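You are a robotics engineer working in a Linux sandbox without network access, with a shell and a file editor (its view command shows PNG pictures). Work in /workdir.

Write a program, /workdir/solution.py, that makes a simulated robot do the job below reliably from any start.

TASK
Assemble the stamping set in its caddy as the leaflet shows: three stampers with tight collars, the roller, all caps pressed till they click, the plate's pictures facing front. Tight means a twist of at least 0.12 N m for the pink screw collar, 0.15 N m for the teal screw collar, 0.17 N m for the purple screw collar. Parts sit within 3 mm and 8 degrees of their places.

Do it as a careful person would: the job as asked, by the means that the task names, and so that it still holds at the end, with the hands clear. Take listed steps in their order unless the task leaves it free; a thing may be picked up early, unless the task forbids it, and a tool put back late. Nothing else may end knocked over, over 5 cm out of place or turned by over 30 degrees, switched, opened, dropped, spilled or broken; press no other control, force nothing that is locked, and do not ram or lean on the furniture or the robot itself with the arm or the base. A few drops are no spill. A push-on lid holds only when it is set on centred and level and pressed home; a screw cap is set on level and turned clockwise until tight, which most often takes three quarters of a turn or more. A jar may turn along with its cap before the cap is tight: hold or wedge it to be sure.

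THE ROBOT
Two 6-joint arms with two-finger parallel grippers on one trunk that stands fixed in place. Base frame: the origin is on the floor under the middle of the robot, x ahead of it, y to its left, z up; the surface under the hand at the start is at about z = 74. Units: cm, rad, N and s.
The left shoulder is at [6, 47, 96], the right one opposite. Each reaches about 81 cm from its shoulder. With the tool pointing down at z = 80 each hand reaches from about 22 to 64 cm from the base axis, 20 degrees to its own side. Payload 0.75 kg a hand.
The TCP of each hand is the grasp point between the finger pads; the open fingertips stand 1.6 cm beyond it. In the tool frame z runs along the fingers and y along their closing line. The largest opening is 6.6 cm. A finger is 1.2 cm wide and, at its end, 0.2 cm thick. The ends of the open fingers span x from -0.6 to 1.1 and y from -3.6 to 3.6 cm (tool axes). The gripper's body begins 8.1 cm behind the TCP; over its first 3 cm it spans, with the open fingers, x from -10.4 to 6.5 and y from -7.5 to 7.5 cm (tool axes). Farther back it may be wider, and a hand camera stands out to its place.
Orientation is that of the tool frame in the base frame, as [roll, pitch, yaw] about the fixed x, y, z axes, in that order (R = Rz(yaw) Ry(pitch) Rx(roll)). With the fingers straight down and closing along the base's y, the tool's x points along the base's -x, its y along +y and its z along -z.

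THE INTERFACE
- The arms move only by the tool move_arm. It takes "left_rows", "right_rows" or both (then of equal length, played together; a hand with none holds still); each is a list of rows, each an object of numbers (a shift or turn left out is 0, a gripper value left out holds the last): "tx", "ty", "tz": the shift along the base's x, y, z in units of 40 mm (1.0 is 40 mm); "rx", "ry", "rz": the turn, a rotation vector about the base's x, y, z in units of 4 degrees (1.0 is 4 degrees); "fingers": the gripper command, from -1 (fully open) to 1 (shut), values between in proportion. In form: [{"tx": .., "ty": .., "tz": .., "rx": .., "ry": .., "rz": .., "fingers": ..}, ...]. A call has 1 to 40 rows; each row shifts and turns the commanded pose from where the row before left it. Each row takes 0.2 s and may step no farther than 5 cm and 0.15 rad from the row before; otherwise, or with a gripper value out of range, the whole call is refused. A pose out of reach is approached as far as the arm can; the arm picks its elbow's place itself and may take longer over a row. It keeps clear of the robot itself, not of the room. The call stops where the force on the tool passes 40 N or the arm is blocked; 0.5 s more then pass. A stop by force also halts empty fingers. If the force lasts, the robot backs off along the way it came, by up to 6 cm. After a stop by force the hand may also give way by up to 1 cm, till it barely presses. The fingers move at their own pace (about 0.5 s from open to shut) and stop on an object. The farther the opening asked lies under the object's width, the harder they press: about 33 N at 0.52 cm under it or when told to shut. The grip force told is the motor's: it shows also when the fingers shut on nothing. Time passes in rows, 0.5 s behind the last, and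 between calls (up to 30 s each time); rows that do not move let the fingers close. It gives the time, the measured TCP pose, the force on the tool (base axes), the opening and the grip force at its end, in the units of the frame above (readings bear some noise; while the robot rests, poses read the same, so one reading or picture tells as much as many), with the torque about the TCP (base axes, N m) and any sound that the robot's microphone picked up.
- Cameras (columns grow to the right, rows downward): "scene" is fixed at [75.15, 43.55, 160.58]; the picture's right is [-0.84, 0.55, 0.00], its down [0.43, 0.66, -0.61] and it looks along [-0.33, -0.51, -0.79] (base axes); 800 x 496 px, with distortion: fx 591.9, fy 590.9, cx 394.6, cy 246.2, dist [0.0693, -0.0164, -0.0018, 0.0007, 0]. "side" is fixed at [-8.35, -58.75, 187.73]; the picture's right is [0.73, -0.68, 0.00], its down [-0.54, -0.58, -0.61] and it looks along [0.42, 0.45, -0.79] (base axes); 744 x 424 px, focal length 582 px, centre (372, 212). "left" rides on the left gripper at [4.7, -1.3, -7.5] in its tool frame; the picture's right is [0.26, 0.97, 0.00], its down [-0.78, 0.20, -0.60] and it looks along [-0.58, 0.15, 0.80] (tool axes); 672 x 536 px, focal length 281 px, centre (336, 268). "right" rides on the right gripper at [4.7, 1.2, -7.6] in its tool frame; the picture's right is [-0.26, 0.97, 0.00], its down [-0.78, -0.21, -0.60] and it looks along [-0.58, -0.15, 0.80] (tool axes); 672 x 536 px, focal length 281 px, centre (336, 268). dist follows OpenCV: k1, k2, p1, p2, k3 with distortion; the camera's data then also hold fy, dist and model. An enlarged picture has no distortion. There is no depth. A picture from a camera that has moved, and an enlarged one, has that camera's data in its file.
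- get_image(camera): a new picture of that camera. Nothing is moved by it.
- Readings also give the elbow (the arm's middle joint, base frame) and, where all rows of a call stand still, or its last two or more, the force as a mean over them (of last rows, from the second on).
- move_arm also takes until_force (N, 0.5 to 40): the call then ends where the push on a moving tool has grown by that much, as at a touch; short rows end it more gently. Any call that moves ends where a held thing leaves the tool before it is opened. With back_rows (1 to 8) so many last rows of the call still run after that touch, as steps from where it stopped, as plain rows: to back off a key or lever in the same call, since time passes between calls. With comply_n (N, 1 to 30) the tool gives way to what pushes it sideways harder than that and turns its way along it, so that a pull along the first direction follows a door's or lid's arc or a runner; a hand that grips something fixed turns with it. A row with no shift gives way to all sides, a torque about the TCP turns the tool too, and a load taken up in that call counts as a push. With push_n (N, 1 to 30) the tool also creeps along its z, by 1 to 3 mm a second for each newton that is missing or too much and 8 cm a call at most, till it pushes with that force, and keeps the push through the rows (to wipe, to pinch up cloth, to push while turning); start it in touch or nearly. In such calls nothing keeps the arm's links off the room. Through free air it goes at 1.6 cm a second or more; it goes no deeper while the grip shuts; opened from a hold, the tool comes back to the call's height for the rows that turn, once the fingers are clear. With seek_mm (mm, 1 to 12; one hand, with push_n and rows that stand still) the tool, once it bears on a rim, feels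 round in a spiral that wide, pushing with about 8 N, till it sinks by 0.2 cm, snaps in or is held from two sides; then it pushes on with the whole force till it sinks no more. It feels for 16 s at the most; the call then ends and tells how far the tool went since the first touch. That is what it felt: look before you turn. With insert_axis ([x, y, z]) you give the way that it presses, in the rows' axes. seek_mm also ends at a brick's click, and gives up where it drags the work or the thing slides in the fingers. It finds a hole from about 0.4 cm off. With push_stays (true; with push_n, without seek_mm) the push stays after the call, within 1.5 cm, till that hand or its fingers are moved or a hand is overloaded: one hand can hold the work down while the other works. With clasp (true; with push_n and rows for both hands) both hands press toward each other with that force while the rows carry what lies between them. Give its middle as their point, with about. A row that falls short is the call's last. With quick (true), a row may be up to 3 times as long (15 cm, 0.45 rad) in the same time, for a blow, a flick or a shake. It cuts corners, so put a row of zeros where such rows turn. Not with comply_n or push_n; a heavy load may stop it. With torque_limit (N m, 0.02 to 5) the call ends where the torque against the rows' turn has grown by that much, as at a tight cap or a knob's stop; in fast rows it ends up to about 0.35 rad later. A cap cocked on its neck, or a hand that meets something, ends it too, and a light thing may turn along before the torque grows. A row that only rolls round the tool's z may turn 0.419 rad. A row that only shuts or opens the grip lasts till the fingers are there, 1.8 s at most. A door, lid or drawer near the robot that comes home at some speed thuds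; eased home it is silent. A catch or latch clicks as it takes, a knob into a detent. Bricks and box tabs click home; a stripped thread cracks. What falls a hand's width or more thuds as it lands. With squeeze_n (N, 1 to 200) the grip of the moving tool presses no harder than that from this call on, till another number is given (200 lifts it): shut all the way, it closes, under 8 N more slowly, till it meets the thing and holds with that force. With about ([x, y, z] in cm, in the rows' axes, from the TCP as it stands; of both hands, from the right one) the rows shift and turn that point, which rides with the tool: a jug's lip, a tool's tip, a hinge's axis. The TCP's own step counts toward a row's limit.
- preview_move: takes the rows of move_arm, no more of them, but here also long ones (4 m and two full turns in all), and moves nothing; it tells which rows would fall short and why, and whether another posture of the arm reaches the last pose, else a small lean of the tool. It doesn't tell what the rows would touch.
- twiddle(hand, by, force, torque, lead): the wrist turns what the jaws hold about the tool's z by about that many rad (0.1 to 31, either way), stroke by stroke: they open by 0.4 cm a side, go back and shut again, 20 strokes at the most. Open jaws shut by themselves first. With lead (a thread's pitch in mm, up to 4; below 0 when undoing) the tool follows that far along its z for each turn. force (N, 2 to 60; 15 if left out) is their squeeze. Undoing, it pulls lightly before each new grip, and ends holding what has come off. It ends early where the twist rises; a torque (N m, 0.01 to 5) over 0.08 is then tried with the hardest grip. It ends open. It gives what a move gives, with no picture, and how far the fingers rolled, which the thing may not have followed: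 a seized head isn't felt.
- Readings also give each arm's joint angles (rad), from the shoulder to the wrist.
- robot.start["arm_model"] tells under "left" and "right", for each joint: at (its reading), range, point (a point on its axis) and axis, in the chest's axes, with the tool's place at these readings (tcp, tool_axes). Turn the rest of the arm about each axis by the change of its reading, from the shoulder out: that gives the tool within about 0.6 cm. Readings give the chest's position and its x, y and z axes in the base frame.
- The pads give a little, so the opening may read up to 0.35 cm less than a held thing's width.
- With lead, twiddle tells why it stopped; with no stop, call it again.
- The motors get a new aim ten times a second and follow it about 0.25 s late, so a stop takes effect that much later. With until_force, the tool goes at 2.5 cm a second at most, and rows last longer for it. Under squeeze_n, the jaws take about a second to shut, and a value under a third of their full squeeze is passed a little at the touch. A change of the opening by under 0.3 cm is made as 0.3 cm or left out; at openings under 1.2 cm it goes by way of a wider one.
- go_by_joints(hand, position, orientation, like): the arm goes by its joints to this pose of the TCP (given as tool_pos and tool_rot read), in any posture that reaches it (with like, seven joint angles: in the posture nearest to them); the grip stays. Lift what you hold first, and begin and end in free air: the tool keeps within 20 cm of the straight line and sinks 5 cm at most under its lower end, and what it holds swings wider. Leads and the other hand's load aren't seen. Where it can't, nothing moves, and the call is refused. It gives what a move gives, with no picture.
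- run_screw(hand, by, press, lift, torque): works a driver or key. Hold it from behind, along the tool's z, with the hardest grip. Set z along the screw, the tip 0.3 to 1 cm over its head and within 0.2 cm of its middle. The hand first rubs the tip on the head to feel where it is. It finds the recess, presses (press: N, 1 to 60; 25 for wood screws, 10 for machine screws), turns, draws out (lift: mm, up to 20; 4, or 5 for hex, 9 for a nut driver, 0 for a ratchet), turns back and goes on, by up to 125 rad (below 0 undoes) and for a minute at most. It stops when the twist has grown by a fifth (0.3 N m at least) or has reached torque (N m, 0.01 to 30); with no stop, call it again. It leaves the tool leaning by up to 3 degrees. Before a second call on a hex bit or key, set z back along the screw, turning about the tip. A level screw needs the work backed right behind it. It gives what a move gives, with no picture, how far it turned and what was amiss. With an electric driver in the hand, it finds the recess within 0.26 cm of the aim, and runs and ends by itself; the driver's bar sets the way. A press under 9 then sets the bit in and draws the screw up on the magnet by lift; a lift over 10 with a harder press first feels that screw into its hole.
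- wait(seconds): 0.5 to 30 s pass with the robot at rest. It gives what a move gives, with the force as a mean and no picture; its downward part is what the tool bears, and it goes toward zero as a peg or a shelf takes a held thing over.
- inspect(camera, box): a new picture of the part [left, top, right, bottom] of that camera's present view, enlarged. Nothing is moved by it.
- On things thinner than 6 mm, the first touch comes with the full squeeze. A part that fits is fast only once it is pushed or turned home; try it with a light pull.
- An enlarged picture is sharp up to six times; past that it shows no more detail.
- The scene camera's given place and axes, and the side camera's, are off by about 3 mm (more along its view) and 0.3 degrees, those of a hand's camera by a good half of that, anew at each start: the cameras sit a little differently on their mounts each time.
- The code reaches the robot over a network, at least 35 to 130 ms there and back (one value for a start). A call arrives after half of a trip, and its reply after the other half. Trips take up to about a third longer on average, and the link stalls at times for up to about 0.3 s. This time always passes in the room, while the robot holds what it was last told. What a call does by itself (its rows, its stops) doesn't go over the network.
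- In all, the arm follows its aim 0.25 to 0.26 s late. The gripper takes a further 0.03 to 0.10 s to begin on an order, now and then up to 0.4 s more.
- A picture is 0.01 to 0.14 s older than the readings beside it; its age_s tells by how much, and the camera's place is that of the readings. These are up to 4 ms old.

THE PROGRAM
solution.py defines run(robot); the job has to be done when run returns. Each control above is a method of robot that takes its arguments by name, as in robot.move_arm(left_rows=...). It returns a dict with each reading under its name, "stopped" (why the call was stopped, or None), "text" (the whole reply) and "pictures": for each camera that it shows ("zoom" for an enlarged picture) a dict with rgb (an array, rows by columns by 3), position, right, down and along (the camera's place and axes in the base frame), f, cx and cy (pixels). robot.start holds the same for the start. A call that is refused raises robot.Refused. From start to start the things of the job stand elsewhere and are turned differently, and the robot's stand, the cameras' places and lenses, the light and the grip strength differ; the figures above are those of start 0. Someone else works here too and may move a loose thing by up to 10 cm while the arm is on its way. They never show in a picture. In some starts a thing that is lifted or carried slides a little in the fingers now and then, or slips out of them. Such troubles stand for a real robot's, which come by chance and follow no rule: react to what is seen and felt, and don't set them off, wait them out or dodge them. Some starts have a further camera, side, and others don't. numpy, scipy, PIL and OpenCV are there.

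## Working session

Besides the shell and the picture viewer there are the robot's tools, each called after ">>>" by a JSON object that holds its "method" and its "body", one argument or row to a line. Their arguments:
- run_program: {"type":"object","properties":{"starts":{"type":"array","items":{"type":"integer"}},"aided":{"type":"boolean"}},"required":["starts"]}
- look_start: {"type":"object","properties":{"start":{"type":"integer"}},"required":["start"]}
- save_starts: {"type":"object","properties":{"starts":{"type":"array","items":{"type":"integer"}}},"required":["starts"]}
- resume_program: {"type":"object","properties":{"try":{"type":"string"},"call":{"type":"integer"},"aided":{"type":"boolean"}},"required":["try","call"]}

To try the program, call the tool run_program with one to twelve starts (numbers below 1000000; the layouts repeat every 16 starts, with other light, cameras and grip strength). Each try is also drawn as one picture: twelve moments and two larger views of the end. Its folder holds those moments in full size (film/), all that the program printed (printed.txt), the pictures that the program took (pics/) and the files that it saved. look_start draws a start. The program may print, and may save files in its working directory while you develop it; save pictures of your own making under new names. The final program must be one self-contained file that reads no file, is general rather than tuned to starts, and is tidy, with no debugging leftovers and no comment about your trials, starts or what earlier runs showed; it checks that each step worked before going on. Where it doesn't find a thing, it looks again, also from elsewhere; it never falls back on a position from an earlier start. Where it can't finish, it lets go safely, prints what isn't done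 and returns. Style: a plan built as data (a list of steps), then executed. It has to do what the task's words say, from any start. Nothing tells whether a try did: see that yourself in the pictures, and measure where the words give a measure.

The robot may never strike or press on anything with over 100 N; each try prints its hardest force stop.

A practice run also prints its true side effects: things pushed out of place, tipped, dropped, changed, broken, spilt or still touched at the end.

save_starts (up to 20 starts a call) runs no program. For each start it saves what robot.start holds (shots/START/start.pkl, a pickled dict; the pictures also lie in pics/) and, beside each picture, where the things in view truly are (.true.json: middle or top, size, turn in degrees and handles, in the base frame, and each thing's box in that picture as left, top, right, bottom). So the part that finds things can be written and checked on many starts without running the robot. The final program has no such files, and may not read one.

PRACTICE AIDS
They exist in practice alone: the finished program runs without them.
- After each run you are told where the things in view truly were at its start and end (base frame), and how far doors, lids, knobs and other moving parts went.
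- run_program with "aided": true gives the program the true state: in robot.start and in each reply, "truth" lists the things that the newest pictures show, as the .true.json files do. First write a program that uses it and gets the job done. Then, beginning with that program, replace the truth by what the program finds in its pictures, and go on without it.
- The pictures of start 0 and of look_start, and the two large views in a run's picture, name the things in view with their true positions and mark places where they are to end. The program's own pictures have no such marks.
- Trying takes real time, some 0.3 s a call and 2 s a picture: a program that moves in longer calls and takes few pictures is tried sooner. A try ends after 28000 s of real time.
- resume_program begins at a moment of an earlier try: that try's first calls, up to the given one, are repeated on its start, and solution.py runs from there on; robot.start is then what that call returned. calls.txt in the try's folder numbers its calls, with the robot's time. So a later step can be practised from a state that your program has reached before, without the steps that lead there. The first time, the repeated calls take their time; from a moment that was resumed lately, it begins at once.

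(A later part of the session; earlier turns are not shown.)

```bash
cd /workdir && ls . src dev runs && wc -l src/*.py && cat build.py && cat src/10_geometry.py src/20_arm.py
```

```text
.:
build.py
dev
pics
runs
shots
solution.py
src
start0
tmp

dev:
an1.py
an2.py
an3.py
an4.py
an5.py
an6.py
an7.py
an8.py
an9.py
base.py
cad.py
cal1.py
cal2.py
cal3.py
dv.py
lib.py
m1.py
m10.py
m2.py
m3.py
m4.py
m5.py
m6.py
m7.py
m8.py
m9.py
prof.py
rig.py
shp.py
shp2.py
t1.py
t2.py
t3.py
t4.py
util.py

runs:
002_start0
003_start0
004_start0
005_start0
006_start1
007_start10
007_start11
007_start15
007_start6
008_start1
009_start1
010_start1
011_start1
012_start1
013_start4
014_start1
015_start1
016_start1
017_start1
018_start1
019_start1
020_start16
020_start21
020_start25
020_start26
020_start28
020_start31

src:
10_geometry.py
20_arm.py
30_view.py
35_caddy.py
40_parts.py
45_scene.py
46_find.py
50_hand.py
   88 src/10_geometry.py
  119 src/20_arm.py
  259 src/30_view.py
  155 src/35_caddy.py
  161 src/40_parts.py
   96 src/45_scene.py
  226 src/46_find.py
  141 src/50_hand.py
 1245 total
import glob,sys
parts=[open(f).read() for f in sorted(glob.glob('/workdir/src/[0-9]*.py'))]
body=''.join(parts).rstrip()+'\n'
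open('/workdir/dev/lib.py','w').write(body)
if len(sys.argv)>1:
    extra=''.join('\n\n'+open(f'/workdir/dev/{a}.py').read() for a in sys.argv[1:] if a!='final')
    open('/workdir/solution.py','w').write(body+extra)
"""Assembles the stamping set in its caddy.

Lengths are in cm, angles in rad, forces in N. A pose is a 4 x 4 matrix.
"""
import itertools
from dataclasses import dataclass, field

import cv2
import numpy as np
from scipy.spatial.transform import Rotation

# ---------------------------------------------------------------- geometry

X, Y, Z = np.eye(3)
DOWN = np.diag([-1.0, 1.0, -1.0, 1.0])
rad = np.radians
norm = np.linalg.norm
inv = np.linalg.inv


def unit(vector):
    return vector / np.maximum(norm(vector, axis=-1, keepdims=True), 1e-12)


def make_pose(position, rotation=np.eye(3)):
    position, rotation = np.asarray(position, float), np.asarray(rotation, float)
    pose = np.zeros(np.broadcast_shapes(position.shape[:-1], rotation.shape[:-2]) + (4, 4))
    pose[..., :3, :3], pose[..., :3, 3], pose[..., 3, 3] = rotation, position, 1.0
    return pose


def rotation_of(vector):
    vector = np.asarray(vector, float)
    return Rotation.from_rotvec(vector.reshape(-1, 3)).as_matrix().reshape(vector.shape + (3,))


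def turn(axis, angle):
    """Pose that turns about an axis through the origin."""
    return make_pose(np.zeros(3), rotation_of(np.asarray(angle, float)[..., None] * axis))


def shift(vector):
    return make_pose(vector)


def apply(pose, points):
    return points @ np.swapaxes(pose[..., :3, :3], -1, -2) + pose[..., None, :3, 3]


def nudge(pose, twist):
    """The pose shifted by twist[:3] and turned about its own origin by twist[3:]."""
    twist = np.asarray(twist, float)
    return make_pose(pose[..., :3, 3] + twist[..., :3], rotation_of(twist[..., 3:]) @ pose[..., :3, :3])


def twist_to(start, goal):
    """The twist that nudges start to goal."""
    change = goal[..., :3, :3] @ np.swapaxes(start[..., :3, :3], -1, -2)
    turned = Rotation.from_matrix(change.reshape(-1, 3, 3)).as_rotvec().reshape(change.shape[:-1])
    return np.concatenate([goal[..., :3, 3] - start[..., :3, 3], turned], -1)


def angle_between(a, b):
    return np.arccos(np.clip((unit(a) * unit(b)).sum(-1), -1, 1))


def heading(vector):
    return np.arctan2(vector[..., 1], vector[..., 0])


def compass(angle):
    """Level unit vectors with these headings."""
    return np.stack([np.cos(angle), np.sin(angle), np.zeros_like(angle)], -1)


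def wrap(angle, period=2 * np.pi):
    return (angle + period / 2) % period - period / 2


def tool_frame(azimuth, tilt, roll=0.0):
    """Tool leaning by tilt from straight down, its fingers toward the azimuth."""
    return turn(Z, azimuth) @ turn(Y, -np.asarray(tilt)) @ DOWN @ turn(Z, roll)


class Trouble(Exception):
    """A step did not work out; the scene has to be looked at again."""


# ---------------------------------------------------------------- arm model

UPPER_ARM, FOREARM, HAND = np.hypot(30.0, 6.0), 30.0, 20.0
ELBOW_STRAIGHT = np.arctan2(6.0, 30.0)
WRIST_TO_TOOL = turn(Y, -np.pi / 2) @ DOWN
JOINT_LOW = np.array([-3.0, -1.75, ELBOW_STRAIGHT + 0.24, -2.0, 0.25, -2.9])
JOINT_HIGH = np.array([3.0, 1.18, 2.75, 2.0, 2.12, 2.9])
READ_JOINTS = [0, 1, 3, 4, 5, 6]
CALIBRATION_SPREAD = np.r_[0.02, 0.02, 0.02, 0.06, 0.03, 0.07, [0.004] * 6, [0.17] * 3, [0.003] * 3, 0.6, 0.6, 0.4]
UNMODELLED_SPREAD = np.r_[[0.07] * 3, [0.003] * 3]


def chain(q):
    """Elbow, wrist and tool pose, all from the shoulder, at these joint angles."""
    yaw = turn(Z, q[..., 0])
    elbow = (yaw @ turn(Y, q[..., 1] + ELBOW_STRAIGHT - np.pi / 2))[..., :3, 0] * UPPER_ARM
    forearm = yaw @ turn(Y, q[..., 1] + q[..., 2] - np.pi / 2)
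    wrist = elbow + forearm[..., :3, 0] * FOREARM
    tool = forearm @ turn(X, q[..., 3]) @ turn(Y, q[..., 4]) @ turn(X, q[..., 5]) @ WRIST_TO_TOOL
    tool[..., :3, 3] = wrist + tool[..., :3, 2] * HAND
    return elbow, wrist, tool


def joints_of(tool):
    """Joint angles for a tool pose from the shoulder; out of reach, the elbow is straight."""
    wrist = tool[..., :3, 3] - tool[..., :3, 2] * HAND
    stretch = ((wrist ** 2).sum(-1) - UPPER_ARM ** 2 - FOREARM ** 2) / (2 * UPPER_ARM * FOREARM)
    bend = np.arccos(np.clip(stretch, -1, 1))
    rise = (np.arctan2(wrist[..., 2], norm(wrist[..., :2], axis=-1))
            + np.arctan2(FOREARM * np.sin(bend), UPPER_ARM + FOREARM * np.cos(bend)))
    waist, shoulder, elbow = heading(wrist), np.pi / 2 - ELBOW_STRAIGHT - rise, bend + ELBOW_STRAIGHT
    forearm = turn(Z, waist) @ turn(Y, shoulder + elbow - np.pi / 2)
    rest = np.swapaxes(forearm, -1, -2) @ tool @ WRIST_TO_TOOL.T
    return np.stack([waist, shoulder, elbow, np.arctan2(rest[..., 1, 0], -rest[..., 2, 0]),
                     np.arccos(np.clip(rest[..., 0, 0], -1, 1)),
                     np.arctan2(rest[..., 0, 1], rest[..., 0, 2])], -1)


def jacobian(q):
    step = 1e-5
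    return twist_to(chain(q)[2], chain(q + step * np.eye(6))[2]).T / step


def gravity_torque(q):
    """Rough torque (N m) of the arm's own weight at each joint."""
    def energy(angles):
        elbow, wrist, tool = chain(angles)
        return 0.0981 * (0.85 * elbow[..., 2] + 1.45 * wrist[..., 2] + 8 * tool[..., 2, 2])
    step = 1e-4
    return (energy(q)[..., None] - energy(q[..., None, :] + step * np.eye(6))) / step


def within_limits(q):
    return ((q >= JOINT_LOW) & (q <= JOINT_HIGH)).all(-1)


class ArmModel:
    """Where a hand and its camera truly are, learnt from pictures of the caddy.

    The calibration holds the joints' zero errors, their give under the arm's weight,
    the camera's error on its mount and a shift of the whole arm.
    """

    def __init__(self, shoulder, mount):
        self.shoulder, self.mount = shoulder, mount
        self.calibration = np.zeros(len(CALIBRATION_SPREAD))
        self.covariance = np.diag(CALIBRATION_SPREAD ** 2)
        self.sightings = []

    def as_read(self, q):
        return shift(self.shoulder) @ chain(q)[2]

    def joints_as_read(self, pose):
        return joints_of(shift(-self.shoulder) @ pose)

    def tool(self, q, calibration=None):
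        c = self.calibration if calibration is None else calibration
        true_q = q + c[..., :6] + c[..., 6:12] * gravity_torque(q)
        return shift(self.shoulder + c[..., 18:]) @ chain(true_q)[2]

    def camera_on_tool(self, calibration=None):
        return nudge(self.mount, (self.calibration if calibration is None else calibration)[..., 12:18])

    def solve(self, pose):
        c = self.calibration
        true_q = joints_of(shift(-self.shoulder - c[18:]) @ pose)
        q = true_q - c[:6] - c[6:12] * gravity_torque(true_q - c[:6])
        q[..., 2] = np.where(true_q[..., 2] > ELBOW_STRAIGHT + 0.05, q[..., 2], 0.0)
        return q

    def camera(self, q):
        """Camera poses at joint angles q, and their slopes with the calibration."""
        step = 1e-5
        trials = self.calibration + step * np.eye(len(self.calibration) + 1, len(self.calibration), -1)
        poses = self.tool(q[..., None, :], trials) @ self.camera_on_tool(trials)
        slopes = twist_to(poses[..., :1, :, :], poses[..., 1:, :, :]) / step
        return poses[..., 0, :, :], np.swapaxes(slopes, -1, -2)

    def predict(self, q):
        """Camera pose at q and its covariance."""
        pose, slopes = self.camera(q)
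        return pose, slopes @ self.covariance @ slopes.T + np.diag(UNMODELLED_SPREAD ** 2)

    def learn(self, q, camera, information):
        """Takes in a measured camera pose and fits the calibration anew."""
        weight = information @ inv(np.eye(6) + np.diag(UNMODELLED_SPREAD ** 2) @ information)
        self.sightings.append((q, camera, weight))
        angles, cameras, weights = map(np.array, zip(*self.sightings))
        prior = np.diag(CALIBRATION_SPREAD ** -2.0)
        for step in range(3):
            poses, slopes = self.camera(angles)
            errors = twist_to(poses, cameras)
            misfit = np.einsum('ni,nij,nj->n', errors, weights, errors)
            trust = weights / (1 + (misfit / 30 if step else 0 * misfit))[:, None, None]
            self.covariance = inv(prior + np.einsum('nia,nij,njb->ab', slopes, trust, slopes, optimize=True))
            pull = np.einsum('nia,nij,nj->a', slopes, trust, errors) - prior @ self.calibration
            self.calibration = self.calibration + self.covariance @ pull
```

```bash
cd /workdir && cat src/30_view.py src/35_caddy.py
```

```text
# ---------------------------------------------------------------- pictures

# Hue and its spread in degrees, and the saturations between which a colour begins to count.
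HUES = {'pink': (343, 22, 0.14, 0.3), 'teal': (183, 22, 0.2, 0.36), 'purple': (268, 20, 0.16, 0.3),
        'yellow': (46, 12, 0.44, 0.58), 'blue': (228, 14, 0.3, 0.48)}


def ramp(value, low, high):
    return np.clip((value - low) / (high - low), 0, 1)


def camera_of(picture):
    return make_pose(picture['position'], np.array([picture[k] for k in ('right', 'down', 'along')]).T)


def upright_pose(pose):
    """The pose with its axes made exactly square."""
    return make_pose(pose[:3, 3], Rotation.from_matrix(pose[:3, :3]).as_matrix())


class Image:
    """Pixels and the feature maps made from them; fineness is in pixels per cm."""

    def __init__(self, rgb, fineness=None):
        self.rgb, self.fineness, self.maps = rgb, fineness, {}
        self.clear = np.ones(rgb.shape[:2], np.uint8)

    def feature(self, name):
        if name not in self.maps:
            self.maps[name] = self.compute(name).astype(np.float32)
        return self.maps[name]

    def compute(self, name):
        if name == 'smooth':
            return cv2.GaussianBlur(self.rgb.astype(np.float32), (0, 0), 0.8)
        smooth = self.feature('smooth')
        if name == 'hsv':
            return cv2.cvtColor(smooth / 255, cv2.COLOR_RGB2HSV)
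        if name == 'light':
            return np.log(smooth.mean(2) + 15)
        if name == 'warmth':
            return np.log((smooth[..., 0] + 15) / (smooth[..., 2] + 15))
        hue, saturation, value = np.moveaxis(self.feature('hsv'), 2, 0)
        if name == 'saturation':
            return saturation
        if name == 'pale':
            behind = cv2.medianBlur(self.rgb, min(int(4.5 * self.fineness) * 2 + 1, 255))
            red, _, blue = np.moveaxis(np.log((smooth + 15) / (behind + 15.0)), 2, 0)
            return ramp(np.maximum(blue, 1.6 * (blue - red) + 0.3 * np.minimum(red, 0)), 0.03, 0.22) * ramp(saturation, 0.4, 0.28)
        middle, width, pale, full = HUES[name]
        fitting = ramp(np.abs(wrap(hue - middle, 360)), 1.4 * width, 0.8 * width)
        return fitting * ramp(saturation, pale, full) * ramp(saturation * value, 0.02, 0.05)

    def evidence(self, colour):
        """How much each pixel looks like a part of this colour, the glints on it included."""
        likeness = self.feature(colour)
        if colour in ('pale', 'blue'):
            return likeness
        if (colour, 'glints') not in self.maps:
            light, glints = self.feature('light'), np.zeros_like(likeness)
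            for outline in cv2.findContours((likeness > 0.5).astype(np.uint8), cv2.RETR_EXTERNAL, cv2.CHAIN_APPROX_SIMPLE)[0]:
                if len(outline) > 8:
                    hull = cv2.fillConvexPoly(np.zeros_like(self.clear), cv2.convexHull(outline), 1) > 0
                    usual = np.median(light[hull & (likeness > 0.5)])
                    glints[hull] = ramp(light[hull], usual + 0.2, usual + 0.5) * ramp(self.feature('warmth')[hull], 0.25, 0.12)
            self.maps[colour, 'glints'] = np.maximum(likeness, 0.8 * glints)
        return self.maps[colour, 'glints']


class View(Image):
    """A picture and the pose of its camera."""

    def __init__(self, picture, pose):
        self.pose, rgb = pose, picture['rgb']
        self.focal = np.array([picture['f'], picture.get('fy', picture['f'])])
        self.centre = np.array([picture['cx'], picture['cy']]) - 0.5
        if 'dist' in picture:
            matrix = np.array([[self.focal[0], 0, self.centre[0]], [0, self.focal[1], self.centre[1]], [0, 0, 1]])
            rgb = cv2.undistort(rgb, matrix, np.asarray(picture['dist'], float))
        super().__init__(rgb)

    def crop(self, point, half, fineness):
        """The view straight toward a point, out to half cm from it, at no more than this fineness."""
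        along = unit(point - self.eye)
        right = unit(np.cross(self.pose[:3, 1], along))
        axes, distance = np.c_[right, np.cross(along, right), along], norm(point - self.eye)
        native = self.scale(point)
        fineness = min(fineness, max(native, 8.0))
        size, focal = 2 * int(half * fineness), fineness * distance
        grid = np.dstack([*(np.indices((size, size))[::-1] - (size - 1) / 2) / focal, np.ones((size, size))])
        pixels = self.project(self.eye + grid @ axes.T * distance)
        rgb = cv2.GaussianBlur(self.rgb, (0, 0), 0.4 * native / fineness) if native > 1.3 * fineness else self.rgb
        crop = View({'rgb': self.sample(rgb, pixels), 'f': focal, 'cx': size / 2, 'cy': size / 2}, make_pose(self.eye, axes))
        crop.fineness = fineness
        crop.clear = (self.sample(self.clear.astype(np.float32), pixels) > 0.99).astype(np.uint8)
        return crop

    @property
    def eye(self):
        return self.pose[:3, 3]

    def local(self, points):
        return (points - self.eye) @ self.pose[:3, :3]

    def project(self, points):
        local = self.local(points)
        return local[..., :2] / np.maximum(local[..., 2:], 0.3) * self.focal + self.centre

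    def scale(self, point):
        """Pixels per cm at this point."""
        return self.focal[0] / max(self.local(point)[2], 1.0)

    def on_level(self, pixels, height):
        rays = np.concatenate([(pixels - self.centre) / self.focal, np.ones_like(pixels[..., :1])], -1)
        rays = rays @ self.pose[:3, :3].T
        return self.eye + rays * (height - self.eye[2]) / np.minimum(rays[..., 2:], -1e-3)

    @staticmethod
    def sample(image, pixels):
        flat = np.clip(pixels, -1e4, 1e4).astype(np.float32).reshape(-1, pixels.shape[-2], 2)
        values = cv2.remap(image, flat, None, cv2.INTER_LINEAR)
        return values.reshape(pixels.shape[:-1] + image.shape[2:])

    def hide(self, points, margin, mask=None):
        """Blanks the convex body with these corners, and margin pixels round it."""
        local = self.local(points)
        ahead, behind = local[local[:, 2] >= 0.5], local[local[:, 2] < 0.5]
        if not len(ahead):
            return
        share = (ahead[:, None, 2:] - 0.5) / (ahead[:, None, 2:] - behind[None, :, 2:])
        local = np.r_[ahead, (ahead[:, None] + share * (behind[None] - ahead[:, None])).reshape(-1, 3)]
        hull = cv2.convexHull(np.round(local[:, :2] / local[:, 2:] * self.focal + self.centre).astype(np.int32))
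        mask = self.clear if mask is None else mask
        cv2.fillConvexPoly(mask, hull, 0)
        cv2.polylines(mask, [hull], True, 0, max(1, int(2 * margin)))


@dataclass
class Edges:
    """Points on a model's edges, the outward normals in the picture and what to look for there."""
    points: np.ndarray
    normals: np.ndarray
    style: np.ndarray
    colour: str = ''


OUTLINE, CREASE, DARKER, WARMER = range(4)


def edge_strength(view, edges, pixels):
    """How much each place along each normal (at half-pixel steps) looks like the edge sought."""
    def fall(values, gap):
        padded = np.pad(values, [(0, 0), (gap, gap)] + [(0, 0)] * (values.ndim - 2), 'edge')
        return padded[:, :-2 * gap], padded[:, 2 * gap:]

    if not edges.colour:
        darker = np.subtract(*fall(view.sample(view.feature('light'), pixels), 2))
        warmer = -np.subtract(*fall(view.sample(view.feature('warmth'), pixels), 2))
        return np.where(edges.style[:, None] == DARKER, darker, warmer)
    inner, outer = fall(view.sample(view.feature('smooth'), pixels), 2)
    contrast = norm(inner - outer, axis=-1) / (0.5 * norm(inner + outer, axis=-1) + 50)
    on_outline = edges.style[:, None] == OUTLINE
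    if edges.colour == 'pale':
        bluer = (inner - outer)[..., 2] / (0.5 * (inner + outer)[..., 2] + 30)
        greyer = -np.subtract(*fall(view.sample(view.feature('saturation'), pixels), 2))
        return np.where(on_outline, 1.5 * (np.maximum(bluer, 0) + np.maximum(greyer, 0)), contrast)
    inside, outside = fall(view.sample(view.feature(edges.colour), pixels), 5)
    return contrast * np.where(on_outline, inside * (1 - 0.85 * outside), np.maximum(inside, outside))


def find_edges(view, edges, reach, clear):
    """Distances (pixels) along the normals to the picture's edges, and which were found and in view."""
    steps = np.arange(-np.ceil(reach) - 2.5, np.ceil(reach) + 2.6, 0.5)
    middles = view.project(edges.points)
    pixels = middles[:, None] + steps[:, None] * edges.normals[:, None]
    usable = view.sample(clear, pixels) > 0
    strength = edge_strength(view, edges, pixels)
    peaks = (strength >= np.roll(strength, 1, 1)) & (strength >= np.roll(strength, -1, 1))
    peaks &= (np.abs(steps) <= reach) & np.roll(usable, 3, 1) & np.roll(usable, -3, 1)
    best = np.clip(np.argmax(strength * peaks * np.exp(-0.7 * (steps / reach) ** 2), 1), 1, len(steps) - 2)
    rows = np.arange(len(best))
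    before, peak, after = (strength[rows, best + k] for k in (-1, 0, 1))
    offsets = steps[best] + 0.25 * np.clip((before - after) / np.minimum(before - 2 * peak + after, -1e-6), -1, 1)
    middle = len(steps) // 2
    in_view = usable[:, middle - 3] & usable[:, middle + 3] & (view.local(edges.points)[:, 2] > 2)
    return offsets, in_view & peaks[rows, best] & (peak > 0.025), in_view


@dataclass
class Fit:
    pose: np.ndarray
    information: np.ndarray
    support: float
    count: int


def fit_edges(views, model, pose, freedom, reaches, pivot=None, masks=None):
    """Fits a pose to the edges in the views.

    model(view, pose) gives the edges; freedom is the 6 x n matrix whose columns are the
    twists about the pivot, one standard deviation long, by which the pose may be off.
    """
    pivot = pose[:3, 3] if pivot is None else pivot
    start, amounts = shift(-pivot) @ pose, np.zeros(freedom.shape[1])
    masks = masks or [view.clear for view in views]
    information, support, count = np.zeros((6, 6)), 0.0, 0
    for reach in reaches:
        slopes, offsets, count = [np.zeros((0, 6))], [np.zeros(0)], 0
        for view, clear in zip(views, masks):
            edges = model(view, pose)
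            if not len(edges.points):
                continue
            offset, found, in_view = find_edges(view, edges, reach, clear)
            local, normals = view.local(edges.points[found]), edges.normals[found] * view.focal
            along = np.c_[normals, -(normals * local[:, :2]).sum(1) / local[:, 2]] / local[:, 2:]
            along = along @ view.pose[:3, :3].T
            slopes.append(np.c_[along, np.cross(edges.points[found] - pivot - freedom[:3] @ amounts, along)])
            offsets.append(offset[found])
            count += in_view.sum()
        slopes, offsets = np.concatenate(slopes), np.concatenate(offsets)
        design, change, width = slopes @ freedom, np.zeros_like(amounts), max(0.3 * reach, 0.6)
        weights = np.ones(len(offsets))
        for spread in (2 * width, width, width, width):
            weights = 1 / (1 + ((offsets - design @ change) / spread) ** 2) ** 2 / (2 * width) ** 2
            normal = design.T @ (design * weights[:, None]) + np.eye(len(amounts))
            change = np.linalg.solve(normal, design.T @ (weights * offsets) - amounts)
        amounts = amounts + change
        twist = freedom @ amounts
        pose = make_pose(pivot + twist[:3], rotation_of(twist[3:])) @ start
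        information = slopes.T @ (slopes * weights[:, None])
        support = (np.abs(offsets - design @ change) < 0.6 * reach).sum() / max(count, 1)
    return Fit(pose, information, support, count)


def best_placing(view, feature, points, signs, place, spread, tries=1500, rounds=5):
    """Searches by sampling for the placing at which a pattern of signs best matches a feature map.

    place(amounts) gives the poses of the pattern's points for rows of amounts.
    """
    random = np.random.default_rng(0)
    image = np.dstack([cv2.GaussianBlur(feature, (0, 0), 1.5), view.clear.astype(np.float32)])
    middle, scatter, best, score = np.zeros(len(spread)), np.diag(spread), None, -1.0
    for _ in range(rounds):
        amounts = middle + random.standard_normal((tries, len(spread))) @ scatter.T
        amounts[0] = middle if best is None else best
        values, seen = np.moveaxis(view.sample(image, view.project(apply(place(amounts), points))), -1, 0)
        total = seen.sum(1, keepdims=True) + 1e-6
        values = values - (values * seen).sum(1, keepdims=True) / total
        pattern = signs - (signs * seen).sum(1, keepdims=True) / total
        scores = (values * pattern * seen).sum(1) / np.sqrt(
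            (values ** 2 * seen).sum(1) * (pattern ** 2 * seen).sum(1) + 1.0)
        scores *= np.minimum(total[:, 0] / (0.35 * len(points)), 1)
        elite = amounts[np.argsort(-scores)[:25]]
        best, score = elite[0], scores.max()
        middle = elite[:5].mean(0)
        scatter = np.linalg.cholesky(np.cov(elite.T) + np.diag((0.02 * spread) ** 2))
    return best, score


# ---------------------------------------------------------------- the caddy and its board
# The caddy's frame lies in the middle of its top, x away from the robot.

CADDY_HALF, CADDY_HEIGHT, CHAMFER = np.array([5.31, 13.21]), 2.4, 0.23
BOARD_MIDDLE, BOARD_HALF, BOARD_HEIGHT = np.array([-5.0, 0.0]), np.array([14.9, 31.4]), 0.8
SOCKETS = {'pink': (-1.9, 10.3), 'teal': (-1.9, 3.9), 'purple': (-1.9, -3.3), 'yellow': (-1.9, -10.3)}
SOCKET_SIZES = {'pink': 1.11, 'teal': 1.51, 'purple': 1.91, 'yellow': 0.885}
SLOT_MIDDLE, SLOT_HALF = np.array([3.7, 0.5]), np.array([0.15, 3.05])
TABLE_HEIGHT = 74.0


def side_points(middle, normal, distance, half_length, count):
    """Points along a straight side, each with that side's normal."""
    places = np.linspace(-half_length, half_length, count)[:, None] * np.cross(Z, normal)
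    return np.c_[np.r_[middle, 0] + normal * distance + places, np.tile(normal, (count, 1))]


def rectangle_points(middle, half, corner, spacing):
    sides = []
    for axis, sign in itertools.product((0, 1), (-1, 1)):
        length = half[1 - axis] - corner
        if length > 0:
            sides.append(side_points(middle, sign * np.eye(3)[axis], half[axis], length, int(2 * length / spacing) + 2))
    return np.concatenate(sides)


def caddy_rim():
    """Points on the edges of the caddy's top, and the walls' outward normals."""
    holes = [rectangle_points(SLOT_MIDDLE, SLOT_HALF, 0.3, 0.7)]
    for colour, middle in SOCKETS.items():
        size = SOCKET_SIZES[colour]
        sides, half, count = (14, 0.0, 1) if colour == 'yellow' else (6, 0.42 * size, 4)
        holes += [side_points(middle, normal, size, half, count)
                  for normal in compass(np.arange(sides) * 2 * np.pi / sides)]
    rim = np.r_[rectangle_points((0, 0), CADDY_HALF, 1.4, 0.6), np.concatenate(holes) * [1, 1, 1, -1, -1, -1]]
    return rim[:, :3], rim[:, 3:]


CADDY_RIM = caddy_rim()
BOARD_RIM = np.split(rectangle_points(BOARD_MIDDLE, BOARD_HALF, 1.4, 1.2), 2, 1)


def picture_normals(view, points, tangents, outward):
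    """Unit normals in the picture of the edges through the points, on their outward side."""
    pixels = view.project(points)
    along = unit(view.project(points + 0.01 * tangents) - pixels)
    normals = along[:, ::-1] * [-1, 1]
    return normals * np.sign(((view.project(points + 0.01 * outward) - pixels) * normals).sum(1))[:, None]


def caddy_edges(view, pose):
    """The edges of the caddy and of the board under it."""
    eye = apply(inv(pose), view.eye[None])[0]
    points, walls = CADDY_RIM
    chamfer_seen = ((walls + Z) * (eye - points)).sum(1, keepdims=True) > 0
    top = points - CHAMFER * np.where(chamfer_seen, Z, walls)
    points, sides = BOARD_RIM
    side_seen = (sides * (eye - points)).sum(1, keepdims=True) > 0
    board = points - Z * (CADDY_HEIGHT + BOARD_HEIGHT / 2 * side_seen)
    points, outward = apply(pose, np.r_[top, board]), np.r_[walls, sides] @ pose[:3, :3].T
    style = np.r_[np.full(len(top), DARKER), np.full(len(board), WARMER)]
    return Edges(points, picture_normals(view, points, np.cross(Z, outward), outward), style)


def caddy_pattern():
    """Points on the bright caddy (+1) and on the dark board and in the sockets (-1)."""
    top, board = rectangle_points((0, 0), CADDY_HALF, 1.0, 1.0), -CADDY_HEIGHT * Z
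    bright = [top[:, :3] - top[:, 3:] * inset for inset in (0.5, 1.2)]
    dark = [top[:, :3] + top[:, 3:] * offset + board for offset in (2.2, 3.6)]
    ring = compass(np.arange(8) * np.pi / 4)
    for colour, middle in SOCKETS.items():
        bright.append(np.r_[middle, 0] + ring * (SOCKET_SIZES[colour] + 0.8))
        dark.append(np.r_[middle, 0] + ring * SOCKET_SIZES[colour] * 0.55)
    bright, dark = np.concatenate(bright), np.concatenate(dark)
    return np.r_[bright, dark], np.r_[np.ones(len(bright)), -np.ones(len(dark))]


CADDY_PATTERN = caddy_pattern()


def caddy_look(view):
    """High on the cream caddy, low on the grey board and on coloured things."""
    warmth = view.feature('warmth')
    return view.feature('light') + 2 * np.minimum(warmth, 0.15) - 2 * np.maximum(view.feature('saturation') - 0.25, 0)


def find_caddy(view):
    """The caddy's pose from a view of the whole table, or None."""
    height = TABLE_HEIGHT + BOARD_HEIGHT + CADDY_HEIGHT
    look, found = caddy_look(view), []
    for x, y in itertools.product((36, 46, 56), (-22, -10, 2, 14)):
        def place(amounts):
            return shift(np.array([x, y, height]) + amounts * [1, 1, 0]) @ turn(Z, amounts[:, 2])
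        amounts, score = best_placing(view, look, *CADDY_PATTERN, place, np.array([4, 4, 0.15]), 500, 4)
        found.append((score, place(amounts[None])[0]))
    score, pose = max(found, key=lambda item: item[0])
    fit = fit_edges([view], caddy_edges, pose, np.diag([1, 1, 0, 0, 0, 0.05]), (6, 4, 3, 2, 2))
    return fit.pose if score > 0.55 and fit.support > 0.35 else None


def register(view, caddy, covariance, mask=None):
    """Corrects the view's pose by the caddy's edges; gives the fit, or None if it is in doubt."""
    freedom = np.linalg.cholesky(covariance)
    doubt = view.focal[0] * np.sqrt(np.trace(covariance[3:, 3:])) + view.scale(caddy[:3, 3]) * np.sqrt(
        np.trace(covariance[:3, :3]))
    eye, camera = shift(view.eye), view.pose
    if doubt > 20:
        def place(amounts):
            return nudge(eye, amounts @ freedom.T) @ inv(eye) @ caddy
        amounts, score = best_placing(view, caddy_look(view), *CADDY_PATTERN, place, np.full(6, 1.2))
        if score < 0.6:
            return None
        view.pose = caddy @ inv(place(amounts[None])[0]) @ camera
    reaches = [r for r in (14, 10, 7, 5) if r < 1.5 * doubt] + [4, 3, 2, 2]
    fit = fit_edges([view], caddy_edges, caddy, freedom, reaches, view.eye, None if mask is None else [mask])
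    view.pose = caddy @ inv(fit.pose) @ view.pose
    surprise = norm(np.linalg.solve(freedom, twist_to(camera, view.pose)))
    if fit.count < 25 or fit.support < 0.4 or surprise > 7:
        view.pose = camera
        return None
    return fit


LEAFLET_HALF, LEAFLET_LEAN = 21.0, rad(30)


def leaflet_pattern():
    """Points on the white leaflet (+1) and on the table in front of it and beside it (-1)."""
    across, up = np.linspace(-1, 1, 30)[:, None] * Y, np.sin(LEAFLET_LEAN) * X + np.cos(LEAFLET_LEAN) * Z
    white = [across * (LEAFLET_HALF - 0.7) + up * height for height in (0.6, 1.5)]
    wood = [across * (LEAFLET_HALF + 3) - X * ahead for ahead in (0.6, 1.5)]
    for side, height in itertools.product((-Y, Y), (1, 2, 3, 4, 5)):
        white.append([side * (LEAFLET_HALF - inset) + up * height for inset in (0.7, 2.0)])
        wood.append([side * (LEAFLET_HALF + offset) + up * height for offset in (0.7, 2.0)])
    white, wood = np.concatenate(white), np.concatenate(wood)
    return np.r_[white, wood], np.r_[np.ones(len(white)), -np.ones(len(wood))]


def find_leaflet(views, caddy):
    """The pose of the middle of the leaflet's lower edge, or None."""
    points, signs = leaflet_pattern()
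    beyond = caddy @ shift([BOARD_MIDDLE[0] + BOARD_HALF[0] + 8, 0, -CADDY_HEIGHT - BOARD_HEIGHT])

    def place(amounts):
        return beyond @ shift(amounts * [1, 1, 0]) @ turn(Z, amounts[:, 2])

    found = []
    for view in views:
        amounts, score = best_placing(view, -10 * view.feature('saturation'), points, signs, place, np.array([3, 8, 0.15]))
        pose = place(amounts[None])[0]
        found.append((score * view.sample(view.clear, view.project(apply(pose, points))).mean() ** 0.5, pose))
    score, pose = max(found, key=lambda item: item[0])
    return pose if score > 0.5 else None
```

```bash
cd /workdir && cat src/40_parts.py src/45_scene.py
```

```text
# ---------------------------------------------------------------- the parts
# A part's frame lies in the middle of its underside, z along its axis.

RING_POINTS = 48


def ring(radius, height, count=RING_POINTS, phase=0.0):
    return radius * compass(phase + np.arange(count) * 2 * np.pi / count) + height * Z


def frustum(low, low_radius, high, high_radius=None):
    return np.r_[ring(low_radius, low), ring(low_radius if high_radius is None else high_radius, high)]


@dataclass
class Grip:
    """Where the pads may close on a part: the height, the width there, a dislike, a step aside along y."""
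    height: float
    width: float
    cost: float = 0.0
    aside: float = 0.0


@dataclass
class Shape:
    """A stack of convex pieces, from the bottom up.

    Rims (height, radius, which way they face) show inside its outline; rests are the tilts,
    in degrees, at which it stays put on a table; symmetry is the least spin that changes nothing.
    """
    kind: str
    colour: str
    height: float
    pieces: list
    rims: list
    grips: list
    rests: tuple
    symmetry: float = 0.0
    bore: float = 0.0

    def __post_init__(self):
        self.points = np.concatenate(self.pieces)
        self.radius = norm(self.points[:, :2], axis=1).max()
        self.middle = Z * self.height / 2
        self.spans = np.array([(p[:, 2].min(), p[:, 2].max(), norm(p[:, :2], axis=1).max()) for p in self.pieces])

    def resting(self, spot, tilt, yaw):
        """The pose in which it rests on this spot with its top leaning toward the yaw."""
        leaning = turn(Z, yaw) @ turn(Y, tilt) @ shift(-self.middle)
        return shift(spot - apply(leaning, self.points)[:, 2].min() * Z) @ leaning


def barrel_shape(colour, radius):
    corner, waist = (radius - 0.2) / np.cos(np.pi / 6), radius - 0.31
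    pieces = [np.r_[ring(corner, 0.07, 6, np.pi / 6), ring(corner, 1.57, 6, np.pi / 6)], frustum(1.57, waist, 2.8),
              frustum(2.8, waist, 3.92, radius), frustum(3.92, radius, 5.1)]
    return Shape('barrel', colour, 5.2, pieces, [(5.1, radius - 0.195, 1)],
                 [Grip(4.4, 2 * radius), Grip(0.9, 2 * radius - 0.2, 4.0)], (0, 87, 180), np.pi / 3)


def jelly_shape(radius):
    body = radius - 0.2
    pieces = [frustum(0.08, radius, 0.79), frustum(0.79, body, 2.08), frustum(2.08, body, 2.33, 0.67 * body),
              frustum(2.33, 0.67 * body, 2.5, 0.1 * body)]
    return Shape('jelly', 'pale', 2.5, pieces, [(0.79, radius, 1), (0.79, body, 1)],
                 [Grip(1.85, 2 * body), Grip(2.15, 2 * body, 0.6)], (0, 99, 180))


def collar_shape(colour, radius):
    pieces = [frustum(0.01, radius, 1.11), frustum(1.11, radius - 0.505, 1.57)]
    return Shape('collar', colour, 1.6, pieces, [(1.57, radius - 0.795, 1), (0.01, radius - 0.28, -1)],
                 [Grip(0.85, 2 * radius), Grip(1.0, 2 * radius, 0.3), Grip(1.15, 2 * radius, 0.8)],
                 (0, 90, 180), bore=radius - 0.795)


def cap_shape(colour, radius, height, bore):
    body = np.r_[frustum(0.02, radius, height - 0.12), ring(radius - 0.13, height)]
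    grips = [Grip(h, 2 * radius, 2 * abs(h - 0.65 * height)) for h in (0.9, 1.1, 1.3)]
    return Shape('cap', colour, height, [body], [(0.02, bore, -1)], grips, (0, 90, 180))


def plate_shape():
    corners = [ring(0.4, 0, 16)[:, [2, 0, 1]] + [x, y, z]
               for x, y, z in itertools.product((-0.1, 0.1), (-2.6, 2.6), (0.4, 5.6))]
    return Shape('plate', 'blue', 6.0, [np.concatenate(corners)], [],
                 [Grip(4.9, 0.2, 0.5, side) for side in (-0.8, 0.8)] + [Grip(5.0, 0.2, 1.0, side) for side in (-2.0, 2.0)],
                 (0,), 2 * np.pi)


def all_shapes():
    shapes = {}
    for colour, radius in (('pink', 1.3), ('teal', 1.7), ('purple', 2.1)):
        shapes[colour + ' barrel'] = barrel_shape(colour, radius)
        shapes[colour + ' jelly'] = jelly_shape(radius - 0.295)
        shapes[colour + ' collar'] = collar_shape(colour, radius + 0.32)
        shapes[colour + ' cap'] = cap_shape(colour, radius + 0.155, 1.97, radius - 0.1)
    handle = [np.r_[ring(0.75, 0.0), frustum(0.15, 0.895, 5.6)], frustum(5.6, 1.9, 5.9),
              np.r_[frustum(5.9, 0.795, 10.55), ring(0.6, 10.75)], frustum(10.75, 0.39, 11.56)]
    shapes['handle'] = Shape('handle', 'yellow', 11.6, handle, [],
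                             [Grip(7.4, 1.6), Grip(8.6, 1.6, 0.5), Grip(3.4, 1.8, 1.0)], (0, 80, 103))
    shapes['roll'] = Shape('roll', 'pale', 4.8, [frustum(0.02, 1.8, 4.78)], [(4.78, 0.95, 1), (0.02, 0.95, -1)],
                           [Grip(2.6, 3.6), Grip(3.6, 3.6, 0.4)], (0, 90), bore=0.95)
    shapes['end cap'] = cap_shape('yellow', 1.495, 1.2, 0.5)
    shapes['plate'] = plate_shape()
    return shapes


SHAPES = all_shapes()


def outlines(view, shape, pose):
    """Each piece's outline in the picture: its corners in space and in pixels."""
    result = []
    for piece in shape.pieces:
        points = apply(pose, piece)
        pixels = view.project(points)
        order = cv2.convexHull(pixels.astype(np.float32), returnPoints=False)[:, 0]
        result.append((points[order], pixels[order]))
    return result


def depth_inside(corners, pixels):
    """How far the pixels lie inside a convex outline."""
    inward = unit(np.roll(corners, -1, 0) - corners)[:, ::-1] * [-1, 1]
    return (pixels @ inward.T - (corners * inward).sum(1)).min(1)


def part_edges(shape, spacing=3.0):
    """The edge model of a part: its outline and the rims that face the camera."""
    def model(view, pose):
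        hulls = outlines(view, shape, pose)
        eye_height = apply(inv(pose), view.eye[None])[0, 2]
        step = max(spacing, view.scale(pose[:3, 3]) * 0.1)
        points, normals, style = [], [], []
        for index, (corners, pixels) in enumerate(hulls):
            sides = np.roll(pixels, -1, 0) - pixels
            run = np.r_[0, np.cumsum(norm(sides, axis=1))]
            places = np.arange(step / 2, run[-1], step)
            side = np.searchsorted(run, places) - 1
            share = ((places - run[side]) / (run[side + 1] - run[side]))[:, None]
            along = corners[side] * (1 - share) + np.roll(corners, -1, 0)[side] * share
            outward = unit(sides[side])[:, ::-1] * [1, -1]
            beside = view.project(along) + outward
            free = np.ones(len(side), bool)
            for other, (_, outline) in enumerate(hulls):
                if other != index:
                    free &= depth_inside(outline, beside) < -0.3
            points.append(along[free])
            normals.append(outward[free])
            style.append(np.full(free.sum(), OUTLINE))
        for height, radius, facing in shape.rims:
            if (eye_height - height) * facing > 0.3 * norm(view.eye - pose[:3, 3]):
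                rim = apply(pose, ring(radius, height, 32))
                outward = rim - apply(pose, height * Z[None])
                points.append(rim)
                normals.append(picture_normals(view, rim, np.cross(pose[:3, 2], outward), outward))
                style.append(np.full(len(rim), CREASE))
        return Edges(np.concatenate(points), np.concatenate(normals), np.concatenate(style), shape.colour)
    return model


# ---------------------------------------------------------------- the scene

# Fixtures in the caddy's frame: middle and half sizes.
BOARD_TOP = -CADDY_HEIGHT
CADDY_BOX = (np.array([0, 0, BOARD_TOP / 2]), np.r_[CADDY_HALF, CADDY_HEIGHT / 2])
BOARD_BOX = (np.r_[BOARD_MIDDLE, BOARD_TOP - BOARD_HEIGHT / 2], np.r_[BOARD_HALF, BOARD_HEIGHT / 2])
PLATE_HOLDER = (np.array([-16.1, -9.5, BOARD_TOP + 0.7]), np.array([1.2, 4.0, 0.7]))
HANDLE_BLOCK = (np.array([5.8, -27.2, BOARD_TOP + 1.0]), np.array([1.9, 1.9, 1.0]))
ROBOT_BENCH = (shift([0, 0, 60]), np.array([20.5, 100, 23.5]))
BOX_CORNERS = np.array(list(itertools.product((-1, 1), repeat=3)))


def outside_distance(excess):
    return norm(np.maximum(excess, 0), axis=-1) + np.minimum(excess.max(-1), 0)


def box_distance(pose, half, points):
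    return outside_distance(np.abs((points - pose[:3, 3]) @ pose[:3, :3]) - half)


def shape_distance(shape, pose, points):
    if shape.kind == 'plate':
        return box_distance(pose @ shift(shape.middle), np.abs(shape.points - shape.middle).max(0), points)
    local = (points - pose[:3, 3]) @ pose[:3, :3]
    out, up = norm(local[..., :2], axis=-1), local[..., 2]
    return np.min([outside_distance(np.stack([out - radius, np.maximum(low - up, up - high)], -1))
                   for low, high, radius in shape.spans], 0)


@dataclass(eq=False)
class Part:
    """A part, where it was last seen (None if lost) and whether it is in its place."""
    name: str
    shape: Shape
    pose: np.ndarray = None
    placed: bool = False

    @property
    def middle(self):
        return apply(self.pose, self.shape.middle[None])[0]


class Scene:
    def __init__(self, caddy):
        self.caddy, self.leaflet = caddy, None
        self.parts = {name: Part(name, shape) for name, shape in SHAPES.items()}

    def fixture(self, box):
        return self.caddy @ shift(box[0]), box[1]

    def standing(self, but=()):
        return [part for part in self.parts.values() if part.pose is not None and part not in but]

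    def inset(self, box, point):
        """How far a point lies inside a fixture, seen from above."""
        pose, half = self.fixture(box)
        return (half - np.abs((point - pose[:3, 3]) @ pose[:3, :3]))[..., :2].min(-1)

    def ground(self, point):
        """The spot under a point on the caddy, the board or the table."""
        drop = (0.0 if self.inset(CADDY_BOX, point) > 0 else CADDY_HEIGHT if self.inset(BOARD_BOX, point) > 0
                else CADDY_HEIGHT + BOARD_HEIGHT)
        return np.r_[point[:2], self.caddy[2, 3] - drop]

    def leaflet_box(self):
        leaning = self.leaflet @ turn(Y, LEAFLET_LEAN) @ shift([0.5, 0, 15])
        return leaning, np.array([0.6, LEAFLET_HALF + 0.5, 15])

    def over_ground(self, points, stack=()):
        """Distances to the table, the board, the caddy and the parts of this stack."""
        distances = [points[..., 2] - self.caddy[2, 3] + CADDY_HEIGHT + BOARD_HEIGHT]
        distances += [box_distance(*self.fixture(box), points) for box in (CADDY_BOX, BOARD_BOX)]
        return np.min(distances + [shape_distance(part.shape, part.pose, points) for part in stack], 0)

    def to_obstacles(self, points, but=(), far=3.0):
        """Distances, up to far, to everything that stands on the ground."""
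        distances = np.full(points.shape[:-1], far)
        boxes = [self.fixture(PLATE_HOLDER), self.fixture(HANDLE_BLOCK), ROBOT_BENCH]
        for box in boxes + ([] if self.leaflet is None else [self.leaflet_box()]):
            distances = np.minimum(distances, box_distance(*box, points))
        for part in self.standing(but):
            reach = np.hypot(part.shape.radius, part.shape.height / 2) + far
            near = ((points - part.middle) ** 2).sum(-1) < reach ** 2
            distances[near] = np.minimum(distances[near], shape_distance(part.shape, part.pose, points[near]))
        return distances

    def cover(self, view, parts, margin, mask):
        for part in parts:
            for piece in part.shape.pieces:
                view.hide(apply(part.pose, piece), margin * view.scale(part.middle) + 1, mask)

    def cover_box(self, view, box, margin, mask):
        pose, half = box
        view.hide(apply(pose, BOX_CORNERS * (half + margin)), 1, mask)
```

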